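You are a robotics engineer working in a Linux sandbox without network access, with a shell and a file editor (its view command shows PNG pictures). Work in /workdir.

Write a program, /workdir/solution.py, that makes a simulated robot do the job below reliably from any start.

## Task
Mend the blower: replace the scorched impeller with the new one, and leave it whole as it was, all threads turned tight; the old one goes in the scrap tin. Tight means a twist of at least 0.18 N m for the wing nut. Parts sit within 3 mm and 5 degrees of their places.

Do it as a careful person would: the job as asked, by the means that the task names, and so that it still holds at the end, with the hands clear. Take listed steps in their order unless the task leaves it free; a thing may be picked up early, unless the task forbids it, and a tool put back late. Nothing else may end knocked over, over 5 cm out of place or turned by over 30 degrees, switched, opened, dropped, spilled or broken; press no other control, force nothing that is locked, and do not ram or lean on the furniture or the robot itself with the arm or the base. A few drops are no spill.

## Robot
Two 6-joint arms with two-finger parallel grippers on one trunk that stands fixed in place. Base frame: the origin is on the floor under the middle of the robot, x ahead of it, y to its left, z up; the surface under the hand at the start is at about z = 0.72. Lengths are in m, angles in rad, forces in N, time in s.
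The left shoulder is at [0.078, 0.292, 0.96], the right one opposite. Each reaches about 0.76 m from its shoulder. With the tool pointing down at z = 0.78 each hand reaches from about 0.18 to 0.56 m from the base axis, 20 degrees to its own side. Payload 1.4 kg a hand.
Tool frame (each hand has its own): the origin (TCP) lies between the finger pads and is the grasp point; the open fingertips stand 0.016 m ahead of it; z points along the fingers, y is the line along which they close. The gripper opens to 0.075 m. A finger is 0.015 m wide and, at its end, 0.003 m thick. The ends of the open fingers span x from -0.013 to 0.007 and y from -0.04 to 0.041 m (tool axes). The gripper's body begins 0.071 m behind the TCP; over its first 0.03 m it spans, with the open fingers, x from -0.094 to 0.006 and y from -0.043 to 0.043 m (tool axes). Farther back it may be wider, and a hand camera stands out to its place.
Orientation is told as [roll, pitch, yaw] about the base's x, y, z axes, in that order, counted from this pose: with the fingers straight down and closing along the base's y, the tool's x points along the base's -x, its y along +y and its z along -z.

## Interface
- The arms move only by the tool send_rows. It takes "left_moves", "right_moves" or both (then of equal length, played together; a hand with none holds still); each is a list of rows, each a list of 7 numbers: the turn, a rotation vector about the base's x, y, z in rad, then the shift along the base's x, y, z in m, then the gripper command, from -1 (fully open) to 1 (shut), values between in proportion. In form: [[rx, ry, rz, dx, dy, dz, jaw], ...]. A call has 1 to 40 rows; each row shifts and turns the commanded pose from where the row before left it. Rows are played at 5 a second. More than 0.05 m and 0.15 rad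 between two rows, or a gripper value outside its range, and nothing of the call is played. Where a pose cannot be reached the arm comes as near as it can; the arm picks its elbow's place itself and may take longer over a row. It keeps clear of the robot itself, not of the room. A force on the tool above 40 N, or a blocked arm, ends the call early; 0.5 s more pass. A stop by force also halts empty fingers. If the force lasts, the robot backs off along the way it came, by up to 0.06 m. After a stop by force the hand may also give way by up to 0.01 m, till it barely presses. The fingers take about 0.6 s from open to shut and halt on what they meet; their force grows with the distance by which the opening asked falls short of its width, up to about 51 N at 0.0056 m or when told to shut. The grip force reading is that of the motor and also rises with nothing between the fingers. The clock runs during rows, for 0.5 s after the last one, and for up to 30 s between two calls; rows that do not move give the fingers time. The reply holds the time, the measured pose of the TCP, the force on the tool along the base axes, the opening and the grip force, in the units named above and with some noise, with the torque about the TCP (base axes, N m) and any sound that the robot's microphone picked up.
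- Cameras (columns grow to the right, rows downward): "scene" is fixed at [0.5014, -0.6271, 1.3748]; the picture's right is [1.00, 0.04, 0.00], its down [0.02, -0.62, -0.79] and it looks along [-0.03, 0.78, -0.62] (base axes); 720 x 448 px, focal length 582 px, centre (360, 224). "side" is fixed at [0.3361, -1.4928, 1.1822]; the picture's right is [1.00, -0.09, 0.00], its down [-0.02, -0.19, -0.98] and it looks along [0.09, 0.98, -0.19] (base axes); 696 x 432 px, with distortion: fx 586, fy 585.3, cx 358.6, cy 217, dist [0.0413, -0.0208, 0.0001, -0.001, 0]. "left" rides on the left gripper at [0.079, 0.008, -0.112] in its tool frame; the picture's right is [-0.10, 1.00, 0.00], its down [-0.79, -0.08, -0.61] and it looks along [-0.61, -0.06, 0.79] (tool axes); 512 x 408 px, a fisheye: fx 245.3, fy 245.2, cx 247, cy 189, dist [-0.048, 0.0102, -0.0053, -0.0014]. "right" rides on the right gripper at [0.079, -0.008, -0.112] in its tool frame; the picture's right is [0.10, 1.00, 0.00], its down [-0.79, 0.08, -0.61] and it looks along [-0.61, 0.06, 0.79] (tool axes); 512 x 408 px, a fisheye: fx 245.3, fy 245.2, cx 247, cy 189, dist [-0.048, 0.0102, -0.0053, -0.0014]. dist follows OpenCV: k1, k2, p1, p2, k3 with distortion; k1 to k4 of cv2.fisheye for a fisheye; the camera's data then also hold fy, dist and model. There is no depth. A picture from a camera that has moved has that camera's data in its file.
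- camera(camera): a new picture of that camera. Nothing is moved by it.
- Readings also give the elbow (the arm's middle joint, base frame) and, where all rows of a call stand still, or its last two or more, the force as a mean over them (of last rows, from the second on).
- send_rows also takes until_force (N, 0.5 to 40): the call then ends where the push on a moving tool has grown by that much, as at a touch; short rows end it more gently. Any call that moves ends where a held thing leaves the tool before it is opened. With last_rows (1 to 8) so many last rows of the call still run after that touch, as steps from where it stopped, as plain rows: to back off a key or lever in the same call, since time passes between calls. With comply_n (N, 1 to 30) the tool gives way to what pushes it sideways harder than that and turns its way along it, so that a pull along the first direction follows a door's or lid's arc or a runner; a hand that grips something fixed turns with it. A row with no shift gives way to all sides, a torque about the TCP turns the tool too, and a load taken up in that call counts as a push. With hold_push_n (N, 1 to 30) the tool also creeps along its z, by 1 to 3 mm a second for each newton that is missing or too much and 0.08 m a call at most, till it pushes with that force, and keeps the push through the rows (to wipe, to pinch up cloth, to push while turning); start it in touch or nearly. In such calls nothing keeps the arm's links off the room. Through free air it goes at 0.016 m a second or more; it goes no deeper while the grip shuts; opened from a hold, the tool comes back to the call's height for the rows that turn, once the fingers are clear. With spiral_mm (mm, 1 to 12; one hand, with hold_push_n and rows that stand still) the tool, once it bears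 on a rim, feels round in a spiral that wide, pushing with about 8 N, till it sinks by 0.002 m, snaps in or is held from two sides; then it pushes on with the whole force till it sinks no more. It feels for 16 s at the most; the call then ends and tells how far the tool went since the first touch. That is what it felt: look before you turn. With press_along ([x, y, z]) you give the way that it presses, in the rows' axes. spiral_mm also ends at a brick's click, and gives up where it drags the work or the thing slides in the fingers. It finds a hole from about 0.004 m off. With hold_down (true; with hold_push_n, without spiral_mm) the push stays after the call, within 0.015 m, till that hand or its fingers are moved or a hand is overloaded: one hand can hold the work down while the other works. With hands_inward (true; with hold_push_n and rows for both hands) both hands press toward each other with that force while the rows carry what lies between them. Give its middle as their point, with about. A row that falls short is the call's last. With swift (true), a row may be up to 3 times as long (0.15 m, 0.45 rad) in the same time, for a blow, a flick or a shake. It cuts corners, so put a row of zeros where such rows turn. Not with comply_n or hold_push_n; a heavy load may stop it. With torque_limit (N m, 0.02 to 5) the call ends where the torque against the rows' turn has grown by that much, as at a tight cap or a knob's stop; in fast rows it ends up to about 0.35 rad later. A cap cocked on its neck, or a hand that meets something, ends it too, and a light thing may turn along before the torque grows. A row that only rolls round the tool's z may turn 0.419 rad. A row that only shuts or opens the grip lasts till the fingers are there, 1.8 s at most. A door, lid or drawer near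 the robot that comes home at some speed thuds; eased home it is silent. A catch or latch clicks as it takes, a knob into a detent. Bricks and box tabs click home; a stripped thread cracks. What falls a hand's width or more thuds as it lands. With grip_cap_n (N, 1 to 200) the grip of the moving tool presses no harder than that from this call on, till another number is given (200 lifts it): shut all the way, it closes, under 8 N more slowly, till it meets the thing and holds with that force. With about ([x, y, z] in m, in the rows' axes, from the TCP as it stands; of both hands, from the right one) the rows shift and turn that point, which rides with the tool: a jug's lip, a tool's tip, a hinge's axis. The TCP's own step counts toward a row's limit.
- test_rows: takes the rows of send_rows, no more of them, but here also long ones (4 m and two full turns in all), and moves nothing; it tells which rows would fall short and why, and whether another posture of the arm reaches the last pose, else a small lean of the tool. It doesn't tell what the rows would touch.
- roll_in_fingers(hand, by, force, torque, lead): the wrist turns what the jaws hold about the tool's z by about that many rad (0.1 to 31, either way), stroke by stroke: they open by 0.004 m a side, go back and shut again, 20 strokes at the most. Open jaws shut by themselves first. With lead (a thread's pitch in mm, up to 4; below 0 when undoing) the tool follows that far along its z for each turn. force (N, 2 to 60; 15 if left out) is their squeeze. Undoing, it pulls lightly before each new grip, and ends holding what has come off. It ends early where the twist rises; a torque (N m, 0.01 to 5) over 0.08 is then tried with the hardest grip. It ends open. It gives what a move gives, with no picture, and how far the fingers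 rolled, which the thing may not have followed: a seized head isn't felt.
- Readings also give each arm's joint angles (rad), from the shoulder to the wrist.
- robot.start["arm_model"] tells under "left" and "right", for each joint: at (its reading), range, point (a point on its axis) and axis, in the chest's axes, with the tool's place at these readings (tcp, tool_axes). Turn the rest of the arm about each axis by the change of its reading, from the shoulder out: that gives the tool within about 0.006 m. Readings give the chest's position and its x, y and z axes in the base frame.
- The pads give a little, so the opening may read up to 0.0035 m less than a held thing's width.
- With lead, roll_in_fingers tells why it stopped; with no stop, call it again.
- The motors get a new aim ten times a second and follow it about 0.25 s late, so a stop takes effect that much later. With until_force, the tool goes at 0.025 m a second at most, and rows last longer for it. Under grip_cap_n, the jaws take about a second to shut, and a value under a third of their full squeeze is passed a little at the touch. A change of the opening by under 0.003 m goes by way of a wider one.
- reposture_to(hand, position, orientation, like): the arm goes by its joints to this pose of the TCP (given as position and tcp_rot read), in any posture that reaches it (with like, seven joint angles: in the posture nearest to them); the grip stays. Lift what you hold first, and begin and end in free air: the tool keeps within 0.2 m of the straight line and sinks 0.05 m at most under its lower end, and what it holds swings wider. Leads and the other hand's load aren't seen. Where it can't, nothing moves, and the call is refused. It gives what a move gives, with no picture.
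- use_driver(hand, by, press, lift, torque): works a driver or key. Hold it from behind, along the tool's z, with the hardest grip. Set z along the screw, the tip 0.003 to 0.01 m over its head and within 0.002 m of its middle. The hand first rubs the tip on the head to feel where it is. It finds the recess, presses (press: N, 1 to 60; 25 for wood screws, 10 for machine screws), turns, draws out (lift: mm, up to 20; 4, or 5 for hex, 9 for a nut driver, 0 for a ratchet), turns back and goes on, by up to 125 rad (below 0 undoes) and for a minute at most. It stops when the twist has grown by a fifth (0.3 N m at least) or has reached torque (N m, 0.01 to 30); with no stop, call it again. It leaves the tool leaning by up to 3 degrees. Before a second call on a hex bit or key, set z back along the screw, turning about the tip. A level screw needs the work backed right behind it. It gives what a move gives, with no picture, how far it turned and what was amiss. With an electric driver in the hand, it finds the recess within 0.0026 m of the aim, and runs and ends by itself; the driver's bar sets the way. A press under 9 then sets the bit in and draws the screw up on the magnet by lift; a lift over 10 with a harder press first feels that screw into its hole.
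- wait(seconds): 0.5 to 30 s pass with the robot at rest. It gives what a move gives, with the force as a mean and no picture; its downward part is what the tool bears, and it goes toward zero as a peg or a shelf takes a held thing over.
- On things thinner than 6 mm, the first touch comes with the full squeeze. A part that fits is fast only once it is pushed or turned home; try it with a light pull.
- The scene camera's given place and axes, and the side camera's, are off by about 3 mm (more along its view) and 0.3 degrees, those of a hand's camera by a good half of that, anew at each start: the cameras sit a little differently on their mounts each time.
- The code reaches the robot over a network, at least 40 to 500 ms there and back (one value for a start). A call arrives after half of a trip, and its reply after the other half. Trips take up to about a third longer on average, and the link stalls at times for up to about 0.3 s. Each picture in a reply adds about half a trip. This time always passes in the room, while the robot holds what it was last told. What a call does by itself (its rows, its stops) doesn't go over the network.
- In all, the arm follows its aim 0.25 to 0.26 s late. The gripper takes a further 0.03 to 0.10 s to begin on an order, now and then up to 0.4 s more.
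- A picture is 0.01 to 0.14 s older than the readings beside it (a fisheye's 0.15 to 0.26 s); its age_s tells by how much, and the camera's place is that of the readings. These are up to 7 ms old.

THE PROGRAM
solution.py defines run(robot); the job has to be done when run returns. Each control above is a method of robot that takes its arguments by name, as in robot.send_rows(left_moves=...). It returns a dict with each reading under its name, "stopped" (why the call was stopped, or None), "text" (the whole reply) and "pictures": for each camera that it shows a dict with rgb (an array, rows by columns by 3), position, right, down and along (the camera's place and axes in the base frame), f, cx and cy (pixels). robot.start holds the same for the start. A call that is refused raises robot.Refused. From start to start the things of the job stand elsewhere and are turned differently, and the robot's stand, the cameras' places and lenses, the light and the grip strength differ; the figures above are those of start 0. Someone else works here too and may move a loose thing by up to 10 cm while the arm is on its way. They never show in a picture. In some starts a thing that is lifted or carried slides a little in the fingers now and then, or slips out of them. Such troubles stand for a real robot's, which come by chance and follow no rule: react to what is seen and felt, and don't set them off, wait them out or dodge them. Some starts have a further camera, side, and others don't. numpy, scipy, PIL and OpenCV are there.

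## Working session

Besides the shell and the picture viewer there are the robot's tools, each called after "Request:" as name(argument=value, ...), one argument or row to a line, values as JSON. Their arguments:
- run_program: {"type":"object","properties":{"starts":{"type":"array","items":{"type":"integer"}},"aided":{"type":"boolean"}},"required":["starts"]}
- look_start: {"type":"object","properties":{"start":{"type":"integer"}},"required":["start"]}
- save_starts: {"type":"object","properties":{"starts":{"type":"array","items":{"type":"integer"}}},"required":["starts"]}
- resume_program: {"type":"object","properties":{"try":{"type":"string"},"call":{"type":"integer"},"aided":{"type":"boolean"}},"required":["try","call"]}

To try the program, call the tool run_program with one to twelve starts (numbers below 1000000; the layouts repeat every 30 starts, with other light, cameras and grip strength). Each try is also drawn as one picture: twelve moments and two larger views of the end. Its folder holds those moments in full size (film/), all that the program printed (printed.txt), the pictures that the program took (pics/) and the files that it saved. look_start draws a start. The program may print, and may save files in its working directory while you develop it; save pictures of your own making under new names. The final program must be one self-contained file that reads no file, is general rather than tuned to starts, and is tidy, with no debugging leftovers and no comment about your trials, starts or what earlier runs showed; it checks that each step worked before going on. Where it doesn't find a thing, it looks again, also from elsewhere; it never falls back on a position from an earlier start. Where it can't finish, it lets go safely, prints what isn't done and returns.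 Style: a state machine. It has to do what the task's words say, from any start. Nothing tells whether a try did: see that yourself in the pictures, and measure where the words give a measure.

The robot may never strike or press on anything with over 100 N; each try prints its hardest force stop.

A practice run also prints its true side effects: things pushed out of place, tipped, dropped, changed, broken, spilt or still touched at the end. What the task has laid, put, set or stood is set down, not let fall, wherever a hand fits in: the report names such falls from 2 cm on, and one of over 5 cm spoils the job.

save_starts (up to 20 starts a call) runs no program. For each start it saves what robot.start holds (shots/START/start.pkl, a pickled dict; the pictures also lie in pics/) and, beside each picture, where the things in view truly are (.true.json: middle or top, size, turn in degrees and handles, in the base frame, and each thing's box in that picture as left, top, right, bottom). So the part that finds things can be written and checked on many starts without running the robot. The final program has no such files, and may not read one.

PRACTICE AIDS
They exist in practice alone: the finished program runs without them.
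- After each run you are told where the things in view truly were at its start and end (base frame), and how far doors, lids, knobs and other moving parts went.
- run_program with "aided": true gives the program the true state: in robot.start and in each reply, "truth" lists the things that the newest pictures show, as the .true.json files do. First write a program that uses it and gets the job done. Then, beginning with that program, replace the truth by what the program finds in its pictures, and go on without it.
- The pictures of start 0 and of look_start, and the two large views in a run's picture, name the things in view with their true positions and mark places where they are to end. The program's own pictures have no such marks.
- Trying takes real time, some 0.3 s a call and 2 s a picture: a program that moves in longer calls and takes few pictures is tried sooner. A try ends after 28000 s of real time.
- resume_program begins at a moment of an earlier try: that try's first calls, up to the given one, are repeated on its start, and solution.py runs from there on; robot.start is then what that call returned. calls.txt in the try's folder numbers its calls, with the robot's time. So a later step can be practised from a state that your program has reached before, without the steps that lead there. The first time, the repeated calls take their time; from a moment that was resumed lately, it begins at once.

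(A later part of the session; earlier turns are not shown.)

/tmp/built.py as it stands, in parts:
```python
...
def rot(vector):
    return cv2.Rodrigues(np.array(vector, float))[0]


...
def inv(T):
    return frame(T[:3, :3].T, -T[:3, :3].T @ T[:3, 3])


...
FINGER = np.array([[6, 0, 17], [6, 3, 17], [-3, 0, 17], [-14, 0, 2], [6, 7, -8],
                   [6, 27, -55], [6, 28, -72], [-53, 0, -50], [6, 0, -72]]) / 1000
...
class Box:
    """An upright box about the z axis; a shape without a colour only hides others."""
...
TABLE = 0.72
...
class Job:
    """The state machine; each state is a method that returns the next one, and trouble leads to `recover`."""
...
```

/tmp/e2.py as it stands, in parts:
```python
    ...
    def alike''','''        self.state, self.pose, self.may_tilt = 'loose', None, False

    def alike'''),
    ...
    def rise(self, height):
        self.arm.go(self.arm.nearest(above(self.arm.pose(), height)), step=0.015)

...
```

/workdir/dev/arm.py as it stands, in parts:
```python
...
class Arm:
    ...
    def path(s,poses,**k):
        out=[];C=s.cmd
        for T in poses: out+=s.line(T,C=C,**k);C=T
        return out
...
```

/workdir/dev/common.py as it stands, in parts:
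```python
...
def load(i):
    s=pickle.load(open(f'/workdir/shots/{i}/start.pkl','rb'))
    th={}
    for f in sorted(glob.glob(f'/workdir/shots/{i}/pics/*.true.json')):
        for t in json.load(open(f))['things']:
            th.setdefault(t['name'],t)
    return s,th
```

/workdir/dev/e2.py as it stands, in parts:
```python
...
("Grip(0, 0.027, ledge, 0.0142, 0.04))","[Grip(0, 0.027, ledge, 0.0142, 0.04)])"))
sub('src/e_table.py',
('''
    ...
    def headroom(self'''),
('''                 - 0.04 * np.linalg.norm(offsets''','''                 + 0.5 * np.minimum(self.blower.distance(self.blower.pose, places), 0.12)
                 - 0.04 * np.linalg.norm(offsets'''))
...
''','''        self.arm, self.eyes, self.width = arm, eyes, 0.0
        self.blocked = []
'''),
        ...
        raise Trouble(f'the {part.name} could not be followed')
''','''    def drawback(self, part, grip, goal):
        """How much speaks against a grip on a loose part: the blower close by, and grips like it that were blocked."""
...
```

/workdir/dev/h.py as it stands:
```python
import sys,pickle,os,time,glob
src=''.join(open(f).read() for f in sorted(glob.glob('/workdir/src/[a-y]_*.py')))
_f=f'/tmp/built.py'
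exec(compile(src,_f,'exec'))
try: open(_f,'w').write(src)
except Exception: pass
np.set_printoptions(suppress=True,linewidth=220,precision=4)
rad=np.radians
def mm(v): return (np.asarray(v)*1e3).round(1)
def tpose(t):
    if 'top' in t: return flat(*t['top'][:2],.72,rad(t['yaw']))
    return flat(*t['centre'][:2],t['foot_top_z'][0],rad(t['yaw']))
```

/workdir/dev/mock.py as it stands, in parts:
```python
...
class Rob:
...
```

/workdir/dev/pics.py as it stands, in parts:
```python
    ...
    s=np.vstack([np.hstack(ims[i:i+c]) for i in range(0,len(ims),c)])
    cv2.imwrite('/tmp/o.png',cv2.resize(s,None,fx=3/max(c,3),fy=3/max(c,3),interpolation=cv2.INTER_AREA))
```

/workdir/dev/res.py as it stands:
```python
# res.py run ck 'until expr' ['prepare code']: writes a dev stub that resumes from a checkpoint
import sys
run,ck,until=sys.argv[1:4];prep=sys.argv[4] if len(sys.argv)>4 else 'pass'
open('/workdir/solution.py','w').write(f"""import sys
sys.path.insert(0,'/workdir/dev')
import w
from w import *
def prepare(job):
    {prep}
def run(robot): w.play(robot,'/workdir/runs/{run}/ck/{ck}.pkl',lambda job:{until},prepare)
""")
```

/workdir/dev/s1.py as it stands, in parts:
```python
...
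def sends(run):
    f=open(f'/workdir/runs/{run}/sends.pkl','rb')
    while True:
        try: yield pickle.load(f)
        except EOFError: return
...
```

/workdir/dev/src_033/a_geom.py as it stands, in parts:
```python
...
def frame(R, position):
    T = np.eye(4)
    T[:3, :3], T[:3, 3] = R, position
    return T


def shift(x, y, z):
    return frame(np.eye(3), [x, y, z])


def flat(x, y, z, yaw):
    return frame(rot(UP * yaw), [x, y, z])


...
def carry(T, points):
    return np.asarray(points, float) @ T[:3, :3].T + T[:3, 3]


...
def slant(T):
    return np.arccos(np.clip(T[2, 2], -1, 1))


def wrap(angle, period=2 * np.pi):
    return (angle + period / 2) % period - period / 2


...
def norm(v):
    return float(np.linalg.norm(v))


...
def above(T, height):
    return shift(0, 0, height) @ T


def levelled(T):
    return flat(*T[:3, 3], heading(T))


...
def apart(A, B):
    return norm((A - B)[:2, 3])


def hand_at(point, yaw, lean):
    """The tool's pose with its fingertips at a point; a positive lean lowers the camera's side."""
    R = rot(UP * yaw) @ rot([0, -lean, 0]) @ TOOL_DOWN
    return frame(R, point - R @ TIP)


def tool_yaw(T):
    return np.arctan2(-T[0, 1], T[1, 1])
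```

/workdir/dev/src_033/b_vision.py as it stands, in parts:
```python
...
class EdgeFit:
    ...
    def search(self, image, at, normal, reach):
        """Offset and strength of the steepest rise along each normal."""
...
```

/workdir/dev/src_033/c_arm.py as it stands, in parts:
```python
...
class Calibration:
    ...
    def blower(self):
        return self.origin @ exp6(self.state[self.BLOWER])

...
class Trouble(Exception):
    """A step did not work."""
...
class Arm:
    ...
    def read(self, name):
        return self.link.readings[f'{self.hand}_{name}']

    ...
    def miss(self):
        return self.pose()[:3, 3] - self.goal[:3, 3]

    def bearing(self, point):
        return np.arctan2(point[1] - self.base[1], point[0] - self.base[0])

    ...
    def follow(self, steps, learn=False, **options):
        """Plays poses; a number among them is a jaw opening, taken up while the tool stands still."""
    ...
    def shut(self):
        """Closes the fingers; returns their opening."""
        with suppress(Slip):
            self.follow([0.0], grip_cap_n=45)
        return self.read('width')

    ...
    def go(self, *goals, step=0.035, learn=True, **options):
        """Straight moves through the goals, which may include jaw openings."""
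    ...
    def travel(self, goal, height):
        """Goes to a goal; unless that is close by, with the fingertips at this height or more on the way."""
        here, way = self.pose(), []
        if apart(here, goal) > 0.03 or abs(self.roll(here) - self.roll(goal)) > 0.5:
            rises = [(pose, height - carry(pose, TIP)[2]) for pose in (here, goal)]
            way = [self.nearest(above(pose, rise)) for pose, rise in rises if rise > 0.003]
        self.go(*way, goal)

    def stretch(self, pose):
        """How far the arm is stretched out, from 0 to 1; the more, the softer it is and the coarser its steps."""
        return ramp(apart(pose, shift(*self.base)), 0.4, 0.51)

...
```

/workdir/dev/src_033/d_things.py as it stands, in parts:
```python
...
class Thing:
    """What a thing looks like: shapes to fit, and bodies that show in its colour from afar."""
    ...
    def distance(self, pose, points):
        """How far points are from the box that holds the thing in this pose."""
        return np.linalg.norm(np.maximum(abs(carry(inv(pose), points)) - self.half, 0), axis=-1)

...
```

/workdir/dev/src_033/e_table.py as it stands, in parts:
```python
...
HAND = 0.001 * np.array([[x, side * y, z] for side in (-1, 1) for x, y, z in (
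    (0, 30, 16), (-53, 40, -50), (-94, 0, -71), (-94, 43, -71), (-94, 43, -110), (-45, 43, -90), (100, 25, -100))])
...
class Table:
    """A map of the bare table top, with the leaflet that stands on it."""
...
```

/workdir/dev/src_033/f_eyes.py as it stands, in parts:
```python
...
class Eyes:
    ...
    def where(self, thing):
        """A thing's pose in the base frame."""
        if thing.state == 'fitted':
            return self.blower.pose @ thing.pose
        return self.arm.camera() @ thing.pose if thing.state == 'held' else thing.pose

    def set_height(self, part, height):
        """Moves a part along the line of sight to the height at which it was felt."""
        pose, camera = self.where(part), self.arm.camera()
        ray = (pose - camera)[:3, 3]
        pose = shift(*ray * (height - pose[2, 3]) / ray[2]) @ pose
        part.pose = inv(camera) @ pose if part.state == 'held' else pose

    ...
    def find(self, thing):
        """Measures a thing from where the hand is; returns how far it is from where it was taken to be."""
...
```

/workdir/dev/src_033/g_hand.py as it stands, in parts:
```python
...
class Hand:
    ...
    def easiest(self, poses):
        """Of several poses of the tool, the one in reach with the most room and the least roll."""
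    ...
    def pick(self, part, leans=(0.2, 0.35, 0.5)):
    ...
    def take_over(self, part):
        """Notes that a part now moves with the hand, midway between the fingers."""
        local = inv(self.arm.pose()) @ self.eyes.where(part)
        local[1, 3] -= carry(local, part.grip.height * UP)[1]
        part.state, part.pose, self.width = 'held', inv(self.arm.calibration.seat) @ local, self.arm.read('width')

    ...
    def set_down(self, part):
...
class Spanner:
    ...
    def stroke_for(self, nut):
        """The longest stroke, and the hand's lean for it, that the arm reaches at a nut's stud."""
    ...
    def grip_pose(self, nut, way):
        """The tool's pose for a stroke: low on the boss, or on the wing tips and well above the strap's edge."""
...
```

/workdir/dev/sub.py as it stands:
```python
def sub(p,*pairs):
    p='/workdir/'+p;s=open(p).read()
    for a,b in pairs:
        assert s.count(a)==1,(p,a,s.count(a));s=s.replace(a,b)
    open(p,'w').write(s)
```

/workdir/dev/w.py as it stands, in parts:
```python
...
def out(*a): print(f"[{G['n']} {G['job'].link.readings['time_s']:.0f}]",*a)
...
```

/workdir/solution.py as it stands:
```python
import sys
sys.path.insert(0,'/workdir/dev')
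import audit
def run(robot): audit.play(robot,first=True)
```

```bash
cd /workdir/dev; python - <<'EOF'
s=open('e2.py').read()
a=s.index("'''    def drawback(")
s=s[:a]+"""'''    def grip_pose(self, part, grip, lean):
        \"\"\"The tool's pose for a grip on a part; None if it is out of reach.\"\"\"
        pose = self.eyes.where(part)
        if slant(pose) < 0.09:
            pose = levelled(pose)
        return self.easiest([alike @ hand_at(grip.height * UP, grip.turn, lean) for alike in part.alike(pose)])

    def drawback(self, grip, goal):
        \"\"\"How much speaks against a grip: the blower close by, and tries like it that were blocked.\"\"\"
        tries = sum(apart(goal, pose) < 0.02 and abs(wrap(tool_yaw(goal) - tool_yaw(pose))) < 0.35
                    for pose in self.blocked)
        return max(0.005 - self.eyes.table.finger_room(goal, grip.opening), 0) + 0.015 * tries

    def choose(self, part, leans):
        \"\"\"The best grip on a part at the first lean that the arm reaches it with, and that lean.\"\"\"
        for lean in (*leans, 0.1, -0.1, 0.7, -0.35, 0.9):
            goals = [(grip, self.grip_pose(part, grip, lean)) for grip in part.grips]
            choices = [(self.drawback(grip, goal), grip) for grip, goal in goals if goal is not None]
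            if choices:
                return min(choices, key=first)[1], lean
        raise Trouble(f'the {part.name} is out of reach')

    def approach(self, part, leans):
        \"\"\"Brings the open fingers just above a part, following it if it has moved; returns the grip and its pose.\"\"\"
        (grip, lean), height = self.choose(part, leans), 0.06
        for _ in range(6):
            self.arm.follow([grip.opening])
            self.eyes.travel(above(self.grip_pose(part, grip, lean), height))
            moved = self.eyes.find(part)
            goal = self.grip_pose(part, grip, lean)
            if height > 0.03 or moved > 0.005 or goal is None:
                grip, lean = self.choose(part, leans)
            elif abs(wrap(tool_yaw(goal) - tool_yaw(self.arm.pose()))) < 0.2:
                return grip, goal
            height = 0.06 if moved > 0.015 else 0.021
        raise Trouble(f'the {part.name} could not be followed')
'''),
('''        arm, grip = self.arm, part.grip
        goal = self.approach(part, leans)
''','''        arm, (grip, goal) = self.arm, self.approach(part, leans)
'''),
('''            if met is None or met > 0.008:
                raise Trouble(f'the {part.name} was not felt''','''            if met is None or met > 0.006:
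                self.blocked.append(goal)
                raise Trouble(f'the {part.name} was not felt'''),
('''        if norm(arm.miss()) > 0.006:
''','''        if grip.ledge is None and norm(arm.miss()) > 0.006 + 0.004 * arm.stretch(goal):
'''))
sub('src/h_job.py',
('''            self.hand.pick(part, [self.spanner.stroke_for(part)[1]])
''','''            self.hand.pick(part, [self.spanner.stroke_for(part)[1]])
            if self.hand.width > part.grip.width + 0.01:
                self.hand.set_down(part)
                raise Trouble('a wing nut could only be held by its wing tips, and was moved into the open')
'''))
"""
open('e2.py','w').write(s)
EOF
cat > s2.py <<'EOF'
import glob,re,numpy as np,collections
R=collections.defaultdict(list)
for f in glob.glob('/workdir/runs/0[23][2389]_*/out.txt'):
    st=None
    for l in open(f):
        m=re.search(r'\] (TAKE|DELIVER|CHECK|RECOVER|CALIBRATE) (.*) \d+$',l)
        if m: st=m.groups()
        m=re.search(r' met (\S+) ',l)
        if m and st and st[0]=='TAKE' and m[1]!='None': R[st[1]].append(float(m[1]))
for k,v in R.items(): print(k,len(v),np.percentile(v,[0,5,50,95]).round(1),np.sort(v)[-10:])
EOF
python s2.py
```

```text
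Traceback (most recent call last):
  File "/workdir/dev/s2.py", line 9, in <module>
    if m and st and st[0]=='TAKE' and m[1]!='None': R[st[1]].append(float(m[1]))
                                                                    ~~~~~^^^^^^
ValueError: could not convert string to float: 'something'
```

```bash
cd /workdir/dev; sed -i 's/ met (\\S+) /   met (\\S+) /' s2.py; python s2.py
```

```text
finger guard on the table 73 [-2.1 -1.5 -0.6  0.1] [ 0.   0.  -0.   0.1  0.1  0.1  0.2  0.2  0.2  0.3]
fan cover on the table 47 [-2.9 -1.2 -0.3  0.4] [0.1 0.1 0.2 0.2 0.2 0.3 0.3 0.5 0.9 7.2]
new impeller on the blower 46 [-4.4 -3.3 -1.8 -0.4] [-1.2 -1.1 -1.  -1.  -0.8 -0.6 -0.5 -0.4 -0.2  1.5]
fan cover on the blower 38 [-1.5 -1.  -0.3  0.3] [-0.1  0.   0.   0.1  0.1  0.1  0.1  0.3  0.5  0.5]
finger guard on the blower 38 [-1.6 -1.2 -0.8  0.3] [-0.4 -0.4 -0.3 -0.3 -0.3 -0.2  0.3  0.3  0.3  0.5]
wing nut on the blower 76 [-3.6 -1.5  0.7 22. ] [ 2.   2.4  2.8 11.6 15.9 19.9 28.2 29.2 29.2 30.4]
wing nut on the table 1 [-4.1 -4.1 -4.1 -4.1] [-4.1]
```

```bash
cd /workdir/dev; python - <<'EOF'
s=open('e2.py').read()
a=s.index("('''        arm, grip = self.arm, part.grip\n")
b=s.index("sub('src/h_job.py'")
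s=s[:a]+"""('''    def pick(self, part, leans=(0.2, 0.35, 0.5)):
        arm, grip = self.arm, part.grip
        goal = self.approach(part, leans)
        arm.go(above(goal, 0.014), step=0.01)
''','''    def close_in(self, part, grip, goal):
        \"\"\"Lowers the open fingers round a part; returns whether it is then seen between them.\"\"\"
        arm = self.arm
        arm.go(above(goal, 0.014), step=0.01)
'''),
('''            if met is None or met > 0.008:
                raise Trouble(f'the {part.name} was not felt''','''            if met is None or met > 0.011:
                raise Trouble(f'the {part.name} was not felt'''),
('''        if norm(arm.miss()) > 0.006:
''','''        if grip.ledge is None and norm(arm.miss()) > 0.006 + 0.004 * arm.stretch(goal):
'''),
('''        if self.eyes.find(part) > 0.005:
            raise Trouble(f'the {part.name} has moved')
        if part.state == 'loose':
            self.eyes.set_height(part, level)
        if abs(arm.shut() - grip.width) > 0.003:
            raise Trouble(f'the grip on the {part.name} missed')
        self.take_over(part)
''','''        moved = self.eyes.find(part)
        if part.state == 'loose':
            self.eyes.set_height(part, level)
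        return moved < 0.005

    def pick(self, part, leans=(0.2, 0.35, 0.5)):
        for _ in range(2):
            grip, goal = self.approach(part, leans)
            self.tried.append(goal)
            if self.close_in(part, grip, goal):
                break
            self.rise(0.04)
        else:
            raise Trouble(f'the {part.name} has moved')
        if abs(self.arm.shut() - grip.width) > 0.003:
            raise Trouble(f'the grip on the {part.name} missed')
        self.tried.clear()
        self.take_over(part)
'''))
"""+s[b:]
s=s.replace("self.blocked = []","self.tried = []").replace("in self.blocked)","in self.tried)").replace("tries like it that were blocked","tries like it that have failed")
s=s.replace("+ 0.5 * np.minimum(self.blower.distance(self.blower.pose, places), 0.12)","+ 0.3 * np.minimum(room, 0.07) + 0.4 * np.minimum(self.blower.distance(self.blower.pose, places), 0.12)")
open('e2.py','w').write(s)
EOF
tail -8 mock.py; python mock.py > /tmp/mock_before.txt 2>&1; python e2.py; python mock.py > /tmp/mock_after.txt 2>&1; paste -d'\n' /tmp/mock_before.txt /tmp/mock_after.txt | cut -c1-170 | head -64
```

```text
    if t:
        beam=Thing('b',[Box(-.033,.033,.12,.43,'x')],'',1);bp=shift(.04,0,.823)
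        for th_,pose in((t.leaflet,t.leaflet.pose),(beam,bp)):
            r.append(min((th_.distance(pose,carry(p,HAND)).min(),st,n) for p,hp,h,st,n in S['path']))
            r.append(min([(th_.distance(pose,carry(hp,h.corners)).min(),st,n) for p,hp,h,st,n in S['path'] if h] or [(9,'',0)]))
    print(i,S['rows'],round(S['jump'],2),[(int(a*1e3),b[:4],c) for a,b,c in r],[tuple((p.spot[:2,3]*100).round().astype(int).tolist()) for p in eyes.parts if p.spot is not None],msg)
if __name__=='__main__':
    for i in (map(int,sys.argv[1:]) if len(sys.argv)>1 else range(30)): dry(i)
0 3305 0.21 [(51, 'take', 3), (42, 'deli', 7), (41, 'take', 5), (101, 'deli', 4)] [(32, 49), (43, 32), (35, -6), (27, 63)] 
0 3317 0.26 [(51, 'take', 3), (49, 'deli', 7), (41, 'take', 5), (74, 'deli', 7)] [(32, 49), (43, 32), (29, 61), (34, -5)] 
1 3286 0.23 [(69, 'take', 1), (40, 'deli', 7), (44, 'take', 5), (80, 'deli', 7)] [(33, 43), (30, 58), (44, 24), (52, 17)] 
1 3318 0.21 [(59, 'take', 1), (55, 'deli', 3), (44, 'take', 5), (87, 'deli', 8)] [(32, 49), (29, 65), (44, 25), (53, 17)] 
2 3046 0.18 [(64, 'take', 1), (53, 'deli', 4), (32, 'cali', 10), (82, 'deli', 7)] [(32, 53), (31, 69), (38, 30), (44, 25)] 
2 3082 0.23 [(59, 'take', 1), (48, 'deli', 7), (32, 'cali', 10), (81, 'deli', 3)] [(32, 57), (34, 70), (38, 30), (47, 22)] 
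3 3359 0.19 [(61, 'take', 1), (70, 'deli', 7), (47, 'take', 3), (141, 'deli', 3)] [(29, 64), (33, 24), (41, 2), (46, 39)] 
3 3365 0.19 [(61, 'take', 2), (74, 'deli', 9), (47, 'take', 3), (135, 'deli', 4)] [(26, 67), (33, 24), (46, 39), (44, 0)] 
4 3286 0.18 [(65, 'take', 4), (38, 'deli', 7), (47, 'take', 5), (137, 'deli', 5)] [(45, 47), (31, 53), (49, 33), (39, 2)] 
4 3328 0.19 [(95, 'deli', 6), (71, 'deli', 7), (47, 'take', 5), (137, 'deli', 5)] [(44, 52), (30, 53), (35, 69), (42, -3)] 
5 3330 0.24 [(63, 'take', 5), (61, 'deli', 8), (48, 'take', 4), (69, 'deli', 8)] [(33, 26), (28, 57), (41, 5), (42, 37)] 
5 3357 0.23 [(63, 'take', 5), (61, 'deli', 8), (54, 'take', 5), (44, 'deli', 4)] [(30, 30), (28, 57), (44, 0), (38, 5)] 
6 3007 0.35 [(150, 'deli', 6), (117, 'deli', 6), (73, 'take', 1), (183, 'deli', 1)] [(45, 37), (38, -7), (38, 22), (36, 16)] 
6 3049 0.35 [(150, 'deli', 6), (117, 'deli', 6), (99, 'take', 3), (191, 'deli', 3)] [(43, 40), (38, -7), (40, 58), (52, 46)] 
7 3111 0.22 [(50, 'take', 5), (11, 'deli', 8), (37, 'take', 10), (59, 'deli', 4)] [(32, 48), (42, 25), (50, 19), (33, 24)] 
7 3153 0.2 [(50, 'take', 5), (13, 'deli', 8), (37, 'take', 10), (59, 'deli', 4)] [(32, 48), (42, 25), (52, 18), (30, 64)] 
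8 3073 0.2 [(51, 'take', 1), (16, 'deli', 7), (23, 'cali', 10), (78, 'deli', 5)] [(53, 17), (40, 28), (34, 24), (32, 55)] 
8 3070 0.2 [(51, 'deli', 9), (16, 'deli', 7), (23, 'cali', 10), (78, 'deli', 5)] [(53, 17), (40, 28), (32, 55), (32, 47)] 
9 3330 0.2 [(70, 'take', 1), (63, 'deli', 8), (37, 'take', 5), (127, 'deli', 5)] [(41, 47), (39, 63), (39, 1), (45, 33)] 
9 3348 0.2 [(75, 'take', 1), (63, 'deli', 4), (37, 'take', 5), (127, 'deli', 5)] [(41, 52), (37, 66), (41, -4), (44, 37)] 
10 3166 0.2 [(44, 'take', 3), (14, 'deli', 7), (34, 'take', 10), (79, 'deli', 5)] [(42, 28), (32, 47), (51, 19), (31, 61)] 
10 3124 0.23 [(51, 'take', 3), (14, 'deli', 7), (34, 'take', 10), (79, 'deli', 5)] [(42, 28), (31, 52), (33, 38), (51, 19)] 
11 3513 0.49 [(128, 'take', 5), (93, 'deli', 6), (82, 'take', 1), (150, 'deli', 4)] [(38, 19), (41, 40), (42, -3), (35, 0)] 
11 3549 0.44 [(128, 'take', 5), (93, 'deli', 6), (43, 'deli', 10), (153, 'deli', 1)] [(37, 32), (46, 52), (37, -7), (33, 17)] 
12 3139 0.17 [(58, 'take', 1), (16, 'deli', 7), (34, 'take', 10), (37, 'deli', 3)] [(43, 31), (29, 67), (52, 20), (32, 45)] 
12 3157 0.18 [(58, 'take', 1), (32, 'deli', 7), (34, 'take', 10), (25, 'deli', 4)] [(29, 67), (43, 32), (54, 21), (32, 45)] 
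13 3339 0.24 [(57, 'deli', 6), (24, 'deli', 8), (44, 'take', 5), (119, 'deli', 4)] [(36, 47), (42, 22), (51, 14), (38, 29)] 
13 3486 0.25 [(40, 'take', 3), (45, 'deli', 8), (44, 'take', 5), (119, 'deli', 4)] [(36, 47), (43, 24), (38, 58), (39, 65)] 
14 3130 0.26 [(72, 'take', 4), (35, 'deli', 7), (38, 'take', 5), (34, 'deli', 5)] [(33, 45), (29, 60), (39, 29), (38, -6)] 
14 3179 0.26 [(47, 'take', 3), (45, 'deli', 8), (38, 'take', 5), (34, 'deli', 5)] [(31, 53), (39, 34), (38, -7), (31, 67)] 
15 3140 0.23 [(50, 'take', 3), (57, 'deli', 8), (43, 'take', 10), (134, 'deli', 7)] [(38, 50), (42, 27), (32, 63), (50, 19)] 
15 3150 0.23 [(50, 'take', 3), (57, 'deli', 8), (43, 'take', 10), (131, 'deli', 7)] [(37, 55), (42, 27), (29, 67), (50, 19)] 
16 3391 0.26 [(48, 'deli', 6), (57, 'deli', 6), (72, 'take', 5), (108, 'deli', 4)] [(34, 52), (35, 67), (45, 20), (42, 41)] 
16 3386 0.3 [(48, 'deli', 6), (53, 'deli', 7), (46, 'take', 2), (105, 'deli', 4)] [(35, 51), (35, 67), (31, 42), (45, 20)] 
17 3343 0.26 [(48, 'take', 3), (38, 'deli', 8), (68, 'take', 10), (143, 'deli', 7)] [(38, 46), (47, 23), (32, 59), (38, 63)] 
17 3342 0.26 [(48, 'take', 3), (38, 'deli', 8), (68, 'take', 10), (149, 'deli', 4)] [(38, 52), (47, 23), (35, 69), (39, 38)] 
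18 3481 0.26 [(68, 'take', 8), (14, 'deli', 8), (51, 'take', 10), (107, 'deli', 10)] [(51, 14), (42, 24), (30, 66), (31, 56)] 
18 3483 0.25 [(53, 'take', 3), (31, 'deli', 7), (51, 'take', 10), (32, 'deli', 4)] [(31, 56), (44, 23), (52, 14), (29, 73)] 
19 3392 0.4 [(58, 'deli', 6), (46, 'deli', 7), (41, 'deli', 9), (79, 'deli', 4)] [(31, 51), (32, 69), (33, 19), (40, -2)] 
19 3402 0.4 [(58, 'deli', 6), (46, 'deli', 7), (41, 'deli', 9), (79, 'deli', 4)] [(31, 51), (32, 69), (33, 19), (39, -3)] 
20 3071 0.18 [(77, 'deli', 9), (55, 'deli', 3), (51, 'take', 5), (116, 'deli', 5)] [(35, 51), (40, 62), (39, 33), (33, -6)] 
20 3116 0.18 [(77, 'take', 8), (56, 'deli', 4), (51, 'take', 5), (101, 'deli', 7)] [(34, 53), (39, 65), (40, 40), (39, 33)] 
21 3163 0.48 [(19, 'take', 3), (4, 'deli', 7), (38, 'take', 10), (105, 'deli', 1)] [(42, 22), (33, 42), (50, 15), (31, 56)] 
21 3171 0.48 [(19, 'take', 3), (4, 'deli', 7), (38, 'take', 10), (105, 'deli', 1)] [(42, 22), (33, 42), (50, 15), (31, 56)] 
22 3148 0.23 [(44, 'take', 1), (43, 'deli', 4), (55, 'take', 10), (50, 'deli', 4)] [(30, 58), (30, 72), (39, -6), (42, 31)] 
22 3156 0.23 [(44, 'take', 1), (43, 'deli', 4), (55, 'take', 10), (50, 'deli', 4)] [(30, 58), (30, 72), (39, -6), (42, 31)] 
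23 3094 0.2 [(27, 'take', 3), (9, 'deli', 3), (43, 'take', 5), (80, 'deli', 4)] [(37, 50), (43, 60), (35, -9), (38, 25)] 
23 3076 0.2 [(27, 'take', 3), (9, 'deli', 3), (43, 'take', 5), (80, 'deli', 4)] [(37, 50), (43, 60), (35, -9), (35, 30)] 
24 3531 0.44 [(179, 'deli', 5), (162, 'deli', 4), (100, 'take', 4), (175, 'deli', 4)] [(38, 30), (41, 52), (41, -2), (37, -7)] 
24 3559 0.47 [(179, 'deli', 5), (162, 'deli', 4), (89, 'deli', 8), (181, 'deli', 3)] [(44, 60), (37, 32), (38, -7), (38, 46)] 
25 3110 0.21 [(35, 'take', 3), (9, 'deli', 7), (52, 'take', 10), (92, 'deli', 5)] [(44, 24), (33, 41), (53, 18), (35, -9)] 
25 3170 0.24 [(35, 'take', 3), (9, 'deli', 7), (52, 'take', 10), (92, 'deli', 5)] [(44, 24), (33, 41), (53, 18), (33, 59)] 
26 3080 0.23 [(67, 'take', 4), (17, 'deli', 8), (37, 'take', 5), (47, 'deli', 4)] [(31, 53), (41, 26), (35, -9), (28, 20)] 
26 3116 0.24 [(61, 'deli', 9), (7, 'deli', 8), (37, 'take', 5), (47, 'deli', 4)] [(31, 53), (40, 28), (33, 68), (29, 20)] 
27 3322 0.31 [(73, 'deli', 6), (50, 'deli', 8), (35, 'take', 5), (93, 'deli', 5)] [(35, 43), (42, 20), (38, 28), (31, 57)] 
27 3412 0.3 [(60, 'take', 3), (60, 'deli', 7), (35, 'take', 5), (93, 'deli', 5)] [(33, 50), (40, 26), (29, 67), (35, 64)] 
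28 3104 0.19 [(31, 'deli', 4), (16, 'deli', 7), (35, 'take', 1), (65, 'deli', 7)] [(38, 57), (36, 27), (35, -9), (28, 47)] 
28 3107 0.22 [(31, 'deli', 4), (16, 'deli', 7), (35, 'take', 2), (65, 'deli', 7)] [(38, 57), (36, 27), (28, 47), (35, -9)] 
29 3131 0.17 [(69, 'take', 1), (59, 'deli', 4), (43, 'take', 5), (96, 'deli', 3)] [(34, 57), (33, 27), (46, 24), (53, 20)] 
29 3175 0.18 [(66, 'take', 3), (32, 'deli', 8), (43, 'take', 5), (107, 'deli', 7)] [(34, 60), (40, 34), (49, 24), (27, 74)] 
```

```bash
cd /workdir/dev; python - <<'EOF'
from sub import sub
sub('src/e_table.py',("                 + 0.3 * np.minimum(room, 0.07) + 0.4 * np.minimum(self.blower.distance(self.blower.pose, places), 0.12)\n",""))
EOF
cat > s3.py <<'EOF'
# nuts beside the blower: which grip is chosen, and is it truly clear?
from h import *
from common import load
from mock import Rob
rng=np.random.default_rng(0);res=[]
edges=np.linspace(FINGER[:,None],FINGER[None],7).reshape(-1,3)
for i in range(30):
    s,th=load(i)
    if 'leaflet' not in th: continue
    job=Job(Rob(s));arm,eyes,hand=job.arm,job.eyes,job.hand
    B=tpose(th['blue fan cover']);B[2,3]=TABLE;eyes.blower.pose=B
    side=np.sign(carry(inv(B),th['blower body']['centre'])[1])
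    t=Table.__new__(Table);t.blower=eyes.blower
    t.beam=Thing('b',[Box(-0.12,0.12,0.12,0.43,'dark')],'grey',np.pi);t.beam.pose=shift(0.04,0,TABLE+0.11)
    t.leaflet=Thing('l',[Box(-0.15,0.15,0.21,0.04,'light')],'grey',2*np.pi);t.leaflet.pose=flat(*th['leaflet']['centre'][:2],TABLE,rad(th['leaflet']['yaw']))@frame(rot([-0.47,0,0]),[0,0.007,0.113]);eyes.table=t
    boxes=[((0,0,0),(.105,.062,.008)),((0,0,0),(.0855,.045,.076)),((0,0,0),(.029,.029,.095)),((.017*side*-1,.07*side,.054),(.013,.03,.014))]
    def gap(P):
        return min((abs(P-c)-h).max(-1).min() for c,h in boxes)
    nut=eyes.nuts[0];nut.state='loose';n=0
    while n<12:
        p=rng.uniform([-.19,-.17],[.19,.17]);L=flat(*p,0,0);nut.pose=B@L;b=arm.bearing(nut.pose[:3,3]);nut.pose=flat(*nut.pose[:3,3],b+rng.uniform(-.6,.6))
        g=gap(carry(inv(B)@nut.pose,nut.corners)*[1,1,0]+[0,0,0]) ;g=min(g,min((abs(carry(inv(B)@nut.pose,nut.corners)[:,:2]-np.array(c)[:2])-np.array(h)[:2]).max(-1).min() for c,h in boxes))
        if not .003<g<.04 or not .25<apart(nut.pose,shift(*arm.base))<.5: continue
        n+=1;hand.tried=[];first_ok=None;lean0=job.spanner.stroke_for(nut)[1]
        def clear(grip,goal):
            e=edges+[0,grip.opening/2,0];return gap(carry(inv(B)@goal,np.vstack([e,e*[1,-1,1],HAND[1:7],HAND[8:]])))
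        g0=hand.grip_pose(nut,nut.grip,lean0);old=g0 is not None and clear(nut.grip,g0)>0
        for k in range(6):
            grip,lean=hand.choose(nut,[lean0]);goal=hand.grip_pose(nut,grip,lean);hand.tried.append(goal)
            if clear(grip,goal)>0: first_ok=k;break
        res.append((g,old,-1 if first_ok is None else first_ok,grip.width>.02))
res=np.array(res)
for lo,hi in((0,.01),(.01,.02),(.02,.03),(.03,.04)):
    r=res[(res[:,0]>lo)&(res[:,0]<=hi)];print(lo,hi,len(r),'old ok',r[:,1].mean().round(2),'first',(r[:,2]==0).mean().round(2),'any',(r[:,2]>=0).mean().round(2),'tips',r[r[:,2]>=0,3].mean().round(2))
EOF
python s3.py
```

```text
Traceback (most recent call last):
  File "/workdir/dev/s3.py", line 29, in <module>
    grip,lean=hand.choose(nut,[lean0]);goal=hand.grip_pose(nut,grip,lean);hand.tried.append(goal)
              ~~~~~~~~~~~^^^^^^^^^^^^^
  File "/tmp/built.py", line 1474, in choose
    raise Trouble(f'the {part.name} is out of reach')
h.Trouble: the wing nut is out of reach
```

```bash
cd /workdir/dev; sed -i 's/^        for k in range(6):/        if g0 is None and t.leaflet.distance(t.leaflet.pose,nut.pose[:3,3])<.1 or nut.pose[0,3]<.22: continue\n        for k in range(6):/' s3.py; python s3.py
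```

```text
Traceback (most recent call last):
  File "/workdir/dev/s3.py", line 30, in <module>
    grip,lean=hand.choose(nut,[lean0]);goal=hand.grip_pose(nut,grip,lean);hand.tried.append(goal)
              ~~~~~~~~~~~^^^^^^^^^^^^^
  File "/tmp/built.py", line 1474, in choose
    raise Trouble(f'the {part.name} is out of reach')
h.Trouble: the wing nut is out of reach
```

```bash
cd /workdir/dev; python - <<'EOF'
s=open('s3.py').read()
s=s.replace("            grip,lean=hand.choose(nut,[lean0]);goal","            try: grip,lean=hand.choose(nut,[lean0])\n            except Trouble: print('unreachable',i,mm(nut.pose[:2,3]),mm(t.leaflet.distance(t.leaflet.pose,nut.pose[:3,3])));break\n            goal")
open('s3.py','w').write(s)
EOF
python s3.py
```

```text
unreachable 18 [223.8  49.2] 372.6
0 0.01 47 old ok 0.19 first 0.34 any 0.4 tips 0.32
0.01 0.02 52 old ok 0.42 first 0.62 any 0.83 tips 0.28
0.02 0.03 68 old ok 0.63 first 0.81 any 0.94 tips 0.09
0.03 0.04 83 old ok 0.69 first 0.88 any 0.98 tips 0.11
```

```bash
cd /workdir/dev; python res.py 033_start133 657 'False' 'job.hand.tried=[];[setattr(p,"grips",make_nut(1).grips if p in job.eyes.nuts else [p.grip]) for p in job.eyes.parts]'; cat ../solution.py; sed -n '655,660p' ../runs/033_start133/calls.txt | cut -c1-100
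```

```text
import sys
sys.path.insert(0,'/workdir/dev')
import w
from w import *
def prepare(job):
    job.hand.tried=[];[setattr(p,"grips",make_nut(1).grips if p in job.eyes.nuts else [p.grip]) for p in job.eyes.parts]
def run(robot): w.play(robot,'/workdir/runs/033_start133/ck/657.pkl',lambda job:False,prepare)
655 1020.6 s send_rows
656 1022.5 s send_rows
657 1022.7 s camera
658 1025.5 s send_rows
659 1030.5 s send_rows
660 1030.7 s camera
```

Request:
resume_program(
  try="033_start133",
  call=657,
  aided=true,
)

```text
start 133: the program ran to its end; ended at 1488 s after 269 calls; force stops 0; side effects: none; picture: runs/034_start133/film.png
truly, at the start (base frame, m): blower body middle [0.411, 0.036, 0.762], turned -31.0 degrees; blue fan cover middle [0.401, 0.019, 0.799], turned -31.0 degrees; finger guard middle [0.401, 0.019, 0.804], turned -31.0 degrees; impeller middle [0.326, 0.35, 0.745], turned 131.0 degrees; wing nut middle [0.34, 0.057, 0.805], turned -31.0 degrees; wing nut middle [0.463, -0.018, 0.805], turned -31.0 degrees; scorched impeller middle [0.401, 0.019, 0.787], turned -31.0 degrees; scrap tin top [0.684, -0.048, 0.724], turned -63.0 degrees; spares board middle [0.266, 0.296, 0.724], turned -21.0 degrees; leaflet middle [0.681, 0.232, 0.853], turned -46.0 degrees
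truly, at the end (base frame, m): blower body middle [0.411, 0.035, 0.762], turned -31.0 degrees; blue fan cover middle [0.402, 0.019, 0.799], turned -31.0 degrees; finger guard middle [0.402, 0.02, 0.804], turned -31.0 degrees; impeller middle [0.401, 0.019, 0.787], turned 103.0 degrees; wing nut middle [0.452, 0.16, 0.727], turned -180.0 degrees; wing nut middle [0.4, 0.214, 0.729], turned -20.0 degrees; scorched impeller middle [0.678, -0.041, 0.743], turned -119.0 degrees; scrap tin top [0.686, -0.049, 0.724], turned -63.0 degrees; spares board middle [0.266, 0.296, 0.724], turned -21.0 degrees
```

```bash
cd /workdir; grep -v -E ' see |LOOK_AGAIN' runs/034_start133/out.txt | cut -c1-170 | head -60
```

```text
[657 1023] TAKE wing nut on the blower 2
[660 1030]    find wing nut loose 1.6 true [  31.5 -163.1    0. ] yaw -161 tilt 0 err [ 5.  -0.8 -2. ] 2deg slant 0.0
[663 1033]    find wing nut loose 52.9 true [  15.5 -113.2    0. ] yaw -161 tilt 0 err [ 3.1 -0.9 -2. ] -3deg slant 0.0
[666 1040]    find wing nut loose 4.9 true [  15.5 -113.2    0. ] yaw -161 tilt 0 err [ 0.8  3.5 -2. ] -1deg slant 0.0
[669 1043]    find wing nut loose 0.8 true [  15.5 -113.2    0. ] yaw -161 tilt 0 err [ 1.1  4.2 -2. ] -1deg slant 0.0
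[675 1051]    met 16.9 miss [10.2  1.6 10.5] F [0.0, 2.0, 6.8]
Trouble: the wing nut was not felt where it was seen.
[675 1051] RECOVER wing nut on the blower 2
[689 1078] TAKE wing nut on the blower 2
[692 1085]    find wing nut loose 3.6 true [  15.5 -113.2    0. ] yaw -160 tilt 0 err [ 2.1  2.1 -1.2] 1deg slant 0.0
[695 1088]    find wing nut loose 1.1 true [  15.5 -113.2    0. ] yaw -160 tilt 0 err [ 3.1  2.6 -1.2] 1deg slant 0.0
[697 1092]    met 14.2 miss [ 0.8  0.6 10.1] F [-1.3, 1.6, 7.5]
Trouble: the wing nut was not felt where it was seen.
[697 1092] RECOVER wing nut on the blower 2
[711 1117] TAKE wing nut on the blower 2
[714 1123]    find wing nut loose 4.1 true [  15.5 -113.2    0. ] yaw -160 tilt 0 err [ 3.4  2.5 -1.3] 1deg slant 0.0
[717 1126]    find wing nut loose 0.6 true [  15.5 -113.2    0. ] yaw -160 tilt 0 err [ 3.7  2.  -1.3] -2deg slant 0.0
[726 1140]    met 16.1 miss [-7.2  3.3 15.5] F [-8.9, 4.1, 13.4]
Trouble: the wing nut was not felt where it was seen.
[726 1140] RECOVER wing nut on the blower 2
[728 1143] CALIBRATE wing nut on the blower 2
[758 1202]    met 3.4 miss [-0.9 -0.5  9.7] F [-0.7, 0.4, 8.9]
[759 1202]    feel corr [-0.3  0.  -2.2] seat [ 0.6  1.5  2.  -1.   2.2 -0.7]
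[760 1204] SURVEY wing nut on the blower 2
[776 1233]    spot fan cover [360. 460.] -62
[776 1233]    spot finger guard [340. 650.] -39
[776 1233] TAKE wing nut on the blower 2
[779 1240]    find wing nut loose 6.0 true [  15.5 -113.2    0. ] yaw -160 tilt 0 err [ 3.2  0.  -0.3] -2deg slant 0.0
[782 1248]    find wing nut loose 2.0 true [  15.5 -113.2    0. ] yaw -160 tilt 0 err [ 1.4  0.9 -0.3] -2deg slant 0.0
[795 1269]    met 0.7 miss [11.7  1.  17.5] F [-1.1, 2.3, 8.8]
[801 1275]    find wing nut loose 9.4 true [  21.  -126.2   -5. ] yaw -88 tilt 122 err [4.3 9.6 5.4] -37deg slant 0.0
[805 1282]    find wing nut loose 3.1 true [  21.  -126.2   -5. ] yaw -88 tilt 122 err [7.4 9.6 5.4] -56deg slant 0.0
[808 1289]    find wing nut loose 15.6 true [  21.  -126.2   -5. ] yaw -88 tilt 122 err [ 6.5 -6.   5.4] 68deg slant 0.0
[811 1295]    find wing nut loose 7.0 true [  21.  -126.2   -5. ] yaw -88 tilt 122 err [  9.7 -12.2   5.4] 61deg slant 0.0
[814 1298]    find wing nut loose 3.1 true [  21.  -126.2   -5. ] yaw -88 tilt 122 err [ 12.5 -13.6   5.4] 57deg slant 0.0
[819 1306]    met -2.4 miss [0.5 0.1 7.6] F [-4.0, 2.0, 5.8]
[821 1308]    find wing nut loose 4.7 true [  21.  -126.2   -5. ] yaw -88 tilt 122 err [  8.  -12.1   3.1] 38deg slant 0.0
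[822 1310]    grip 0.0073 43.6 miss [ 0.9 -0.2 -0.1] tipB [  32.6 -140.2    0.2]
Trouble: the grip on the wing nut missed.
[822 1310] RECOVER wing nut on the blower 2
[836 1336] TAKE wing nut on the blower 2
[839 1344]    find wing nut loose 5.3 true [  19.3 -127.2   -5. ] yaw -89 tilt 90 err [ 2.9 10.6  4.7] -32deg slant 0.0
[842 1352]    find wing nut loose 11.0 true [  19.3 -127.2   -5. ] yaw -89 tilt 90 err [-1.3  0.5  4.7] -81deg slant 0.0
[845 1356]    find wing nut loose 6.6 true [  19.3 -127.2   -5. ] yaw -89 tilt 90 err [0.5 6.8 4.7] -40deg slant 0.0
[848 1359]    find wing nut loose 6.1 true [  19.3 -127.2   -5. ] yaw -89 tilt 90 err [-1.6  1.   4.7] -88deg slant 0.0
[851 1362]    find wing nut loose 2.6 true [  19.3 -127.2   -5. ] yaw -89 tilt 90 err [-1.7 -1.6  4.7] 88deg slant 0.0
[858 1373]    met -1.9 miss [-0.  -0.4  8.1] F [-2.7, 0.5, 5.6]
[861 1375]    find wing nut loose 2.1 true [  19.3 -127.2   -5. ] yaw -89 tilt 90 err [-1.1 -3.6  2.8] -70deg slant 0.0
[862 1378]    grip 0.0123 42.8 miss [-2.  -0.5 -0.5] tipB [  19.1 -127.3   -0.5]
Trouble: the grip on the wing nut missed.
[862 1378] RECOVER wing nut on the blower 2
[876 1405] TAKE wing nut on the blower 2
[879 1410]    find wing nut loose 5.1 true [  20.3 -123.1   -5. ] yaw -110 tilt 90 err [ 9.7 13.6  4.7] -49deg slant 0.0
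[882 1413]    find wing nut loose 1.7 true [  20.3 -123.1   -5. ] yaw -110 tilt 90 err [10.9 14.9  4.7] -49deg slant 0.0
[887 1421]    met -1.9 miss [-0.9  1.3  8.1] F [-5.0, 2.2, 8.1]
[889 1423]    find wing nut loose 0.7 true [  20.3 -123.1   -5. ] yaw -110 tilt 90 err [11.  15.5  2.8] -49deg slant 0.0
[890 1425]    grip 0.0 7.1 miss [-1.5 -0.4 -0. ] tipB [  32.2 -107.    -0. ]
Trouble: the grip on the wing nut missed.
[890 1425] RECOVER wing nut on the blower 2
[904 1451] TAKE wing nut on the blower 2
```

```bash
cd /workdir/dev; cat > s4.py <<'EOF'
from h import *
from ov import sheet
ims=[]
for n in (663,669,695,717,782,799):
    f=f'/workdir/runs/034_start133/looks/{n}.pkl'
    if not os.path.exists(f): continue
    d=pickle.load(open(f,'rb'));im=cv2.imdecode(d['png'],1)[...,::-1].copy();im=cv2.resize(im[40:300,90:416],(512,408),interpolation=cv2.INTER_CUBIC)
    T=inv(d['B'])@d['tool'];cv2.putText(im,f"{n} yawB {np.degrees(tool_yaw(T)):.0f} w {d['width']}",(4,22),0,.7,(0,255,255),2);ims.append(im)
while len(ims)%3: ims.append(ims[0]*0)
cv2.imwrite('/tmp/o.png',np.vstack([np.hstack(ims[i:i+3]) for i in range(0,len(ims),3)]))
EOF
python s4.py
```

```text
(no output)
```

View /tmp/o.png

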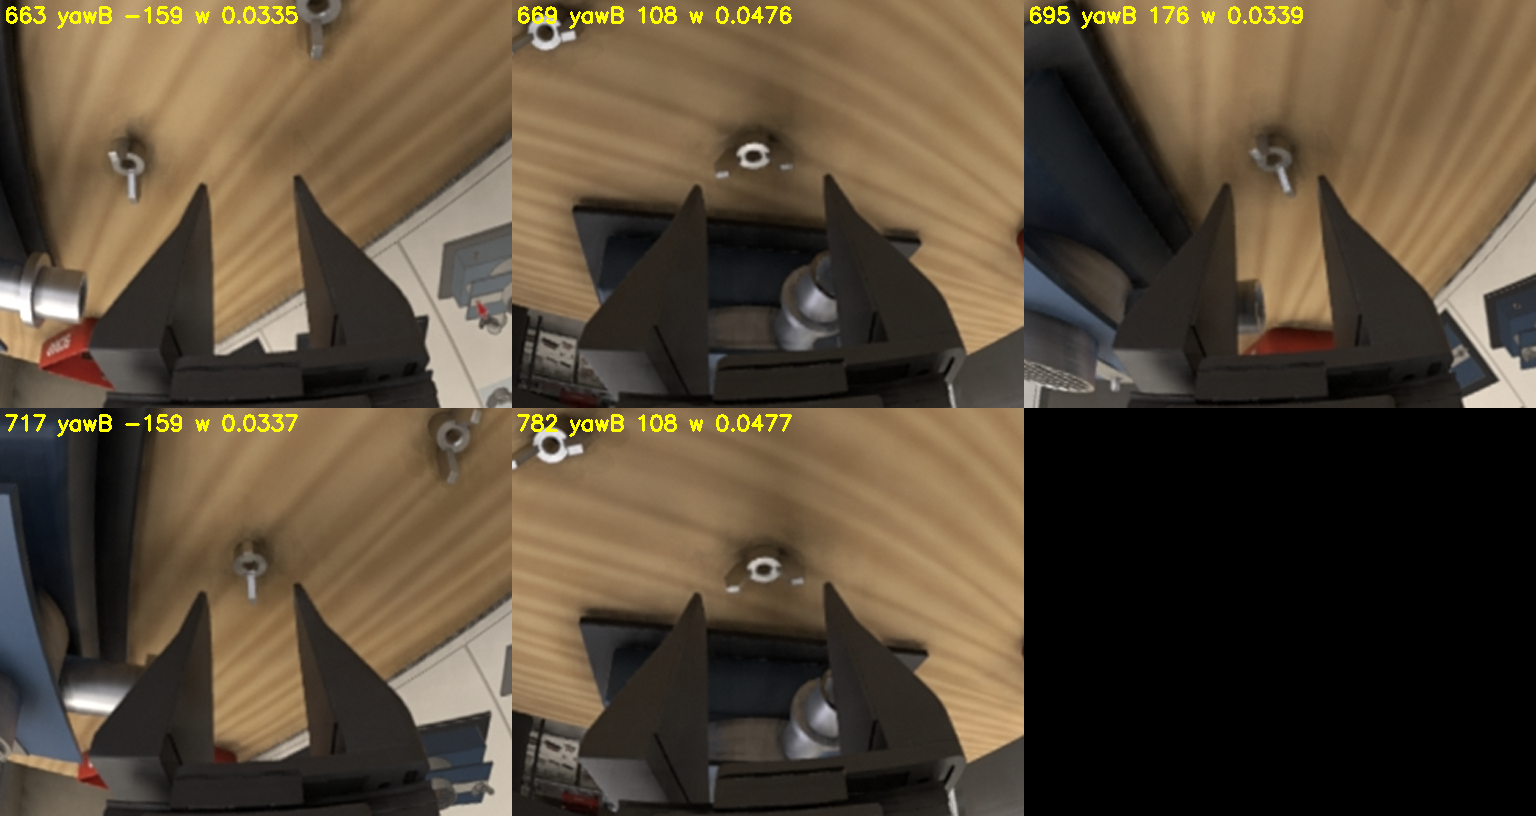

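```bash
cd /workdir/dev; cat > s5.py <<'EOF'
from h import *
import collections
def sends(run):
    f=open(f'{run}/sends.pkl','rb')
    while True:
        try: yield pickle.load(f)
        except EOFError: return
R=collections.defaultdict(list)
for d in sorted(glob.glob('/workdir/runs/0[23][2389]_*')):
    if not os.path.exists(d+'/sends.pkl') or d.endswith('133'): continue
    for s in sends(d):
        if 'descend' in s['who']: R[s['who'][s['who'].index('descend')-1]].append((apart(s['pose'],s['goal']),apart(s['goal'],shift(.06,.3,0)),d[-12:],s['n']))
for k,v in R.items(): print(k,len(v),mm(np.percentile([x[0] for x in v],[50,99])),[(float(mm(a)),round(float(r),2),d,n) for a,r,d,n in sorted(v)[-4:]])
EOF
python s5.py
```

```text
g 3073 [1.1 4.9] [(6.4, 0.67, '032_start131', 593), (6.6, 0.67, '032_start131', 594), (7.2, 0.66, '032_start101', 595), (7.9, 0.66, '032_start101', 596)]
send 503 [1.  4.6] [(4.7, 0.42, '/028_start34', 423), (5.0, 0.33, '/028_start32', 363), (5.9, 0.48, '/028_start31', 210), (5.9, 0.48, '/028_start31', 211)]
```

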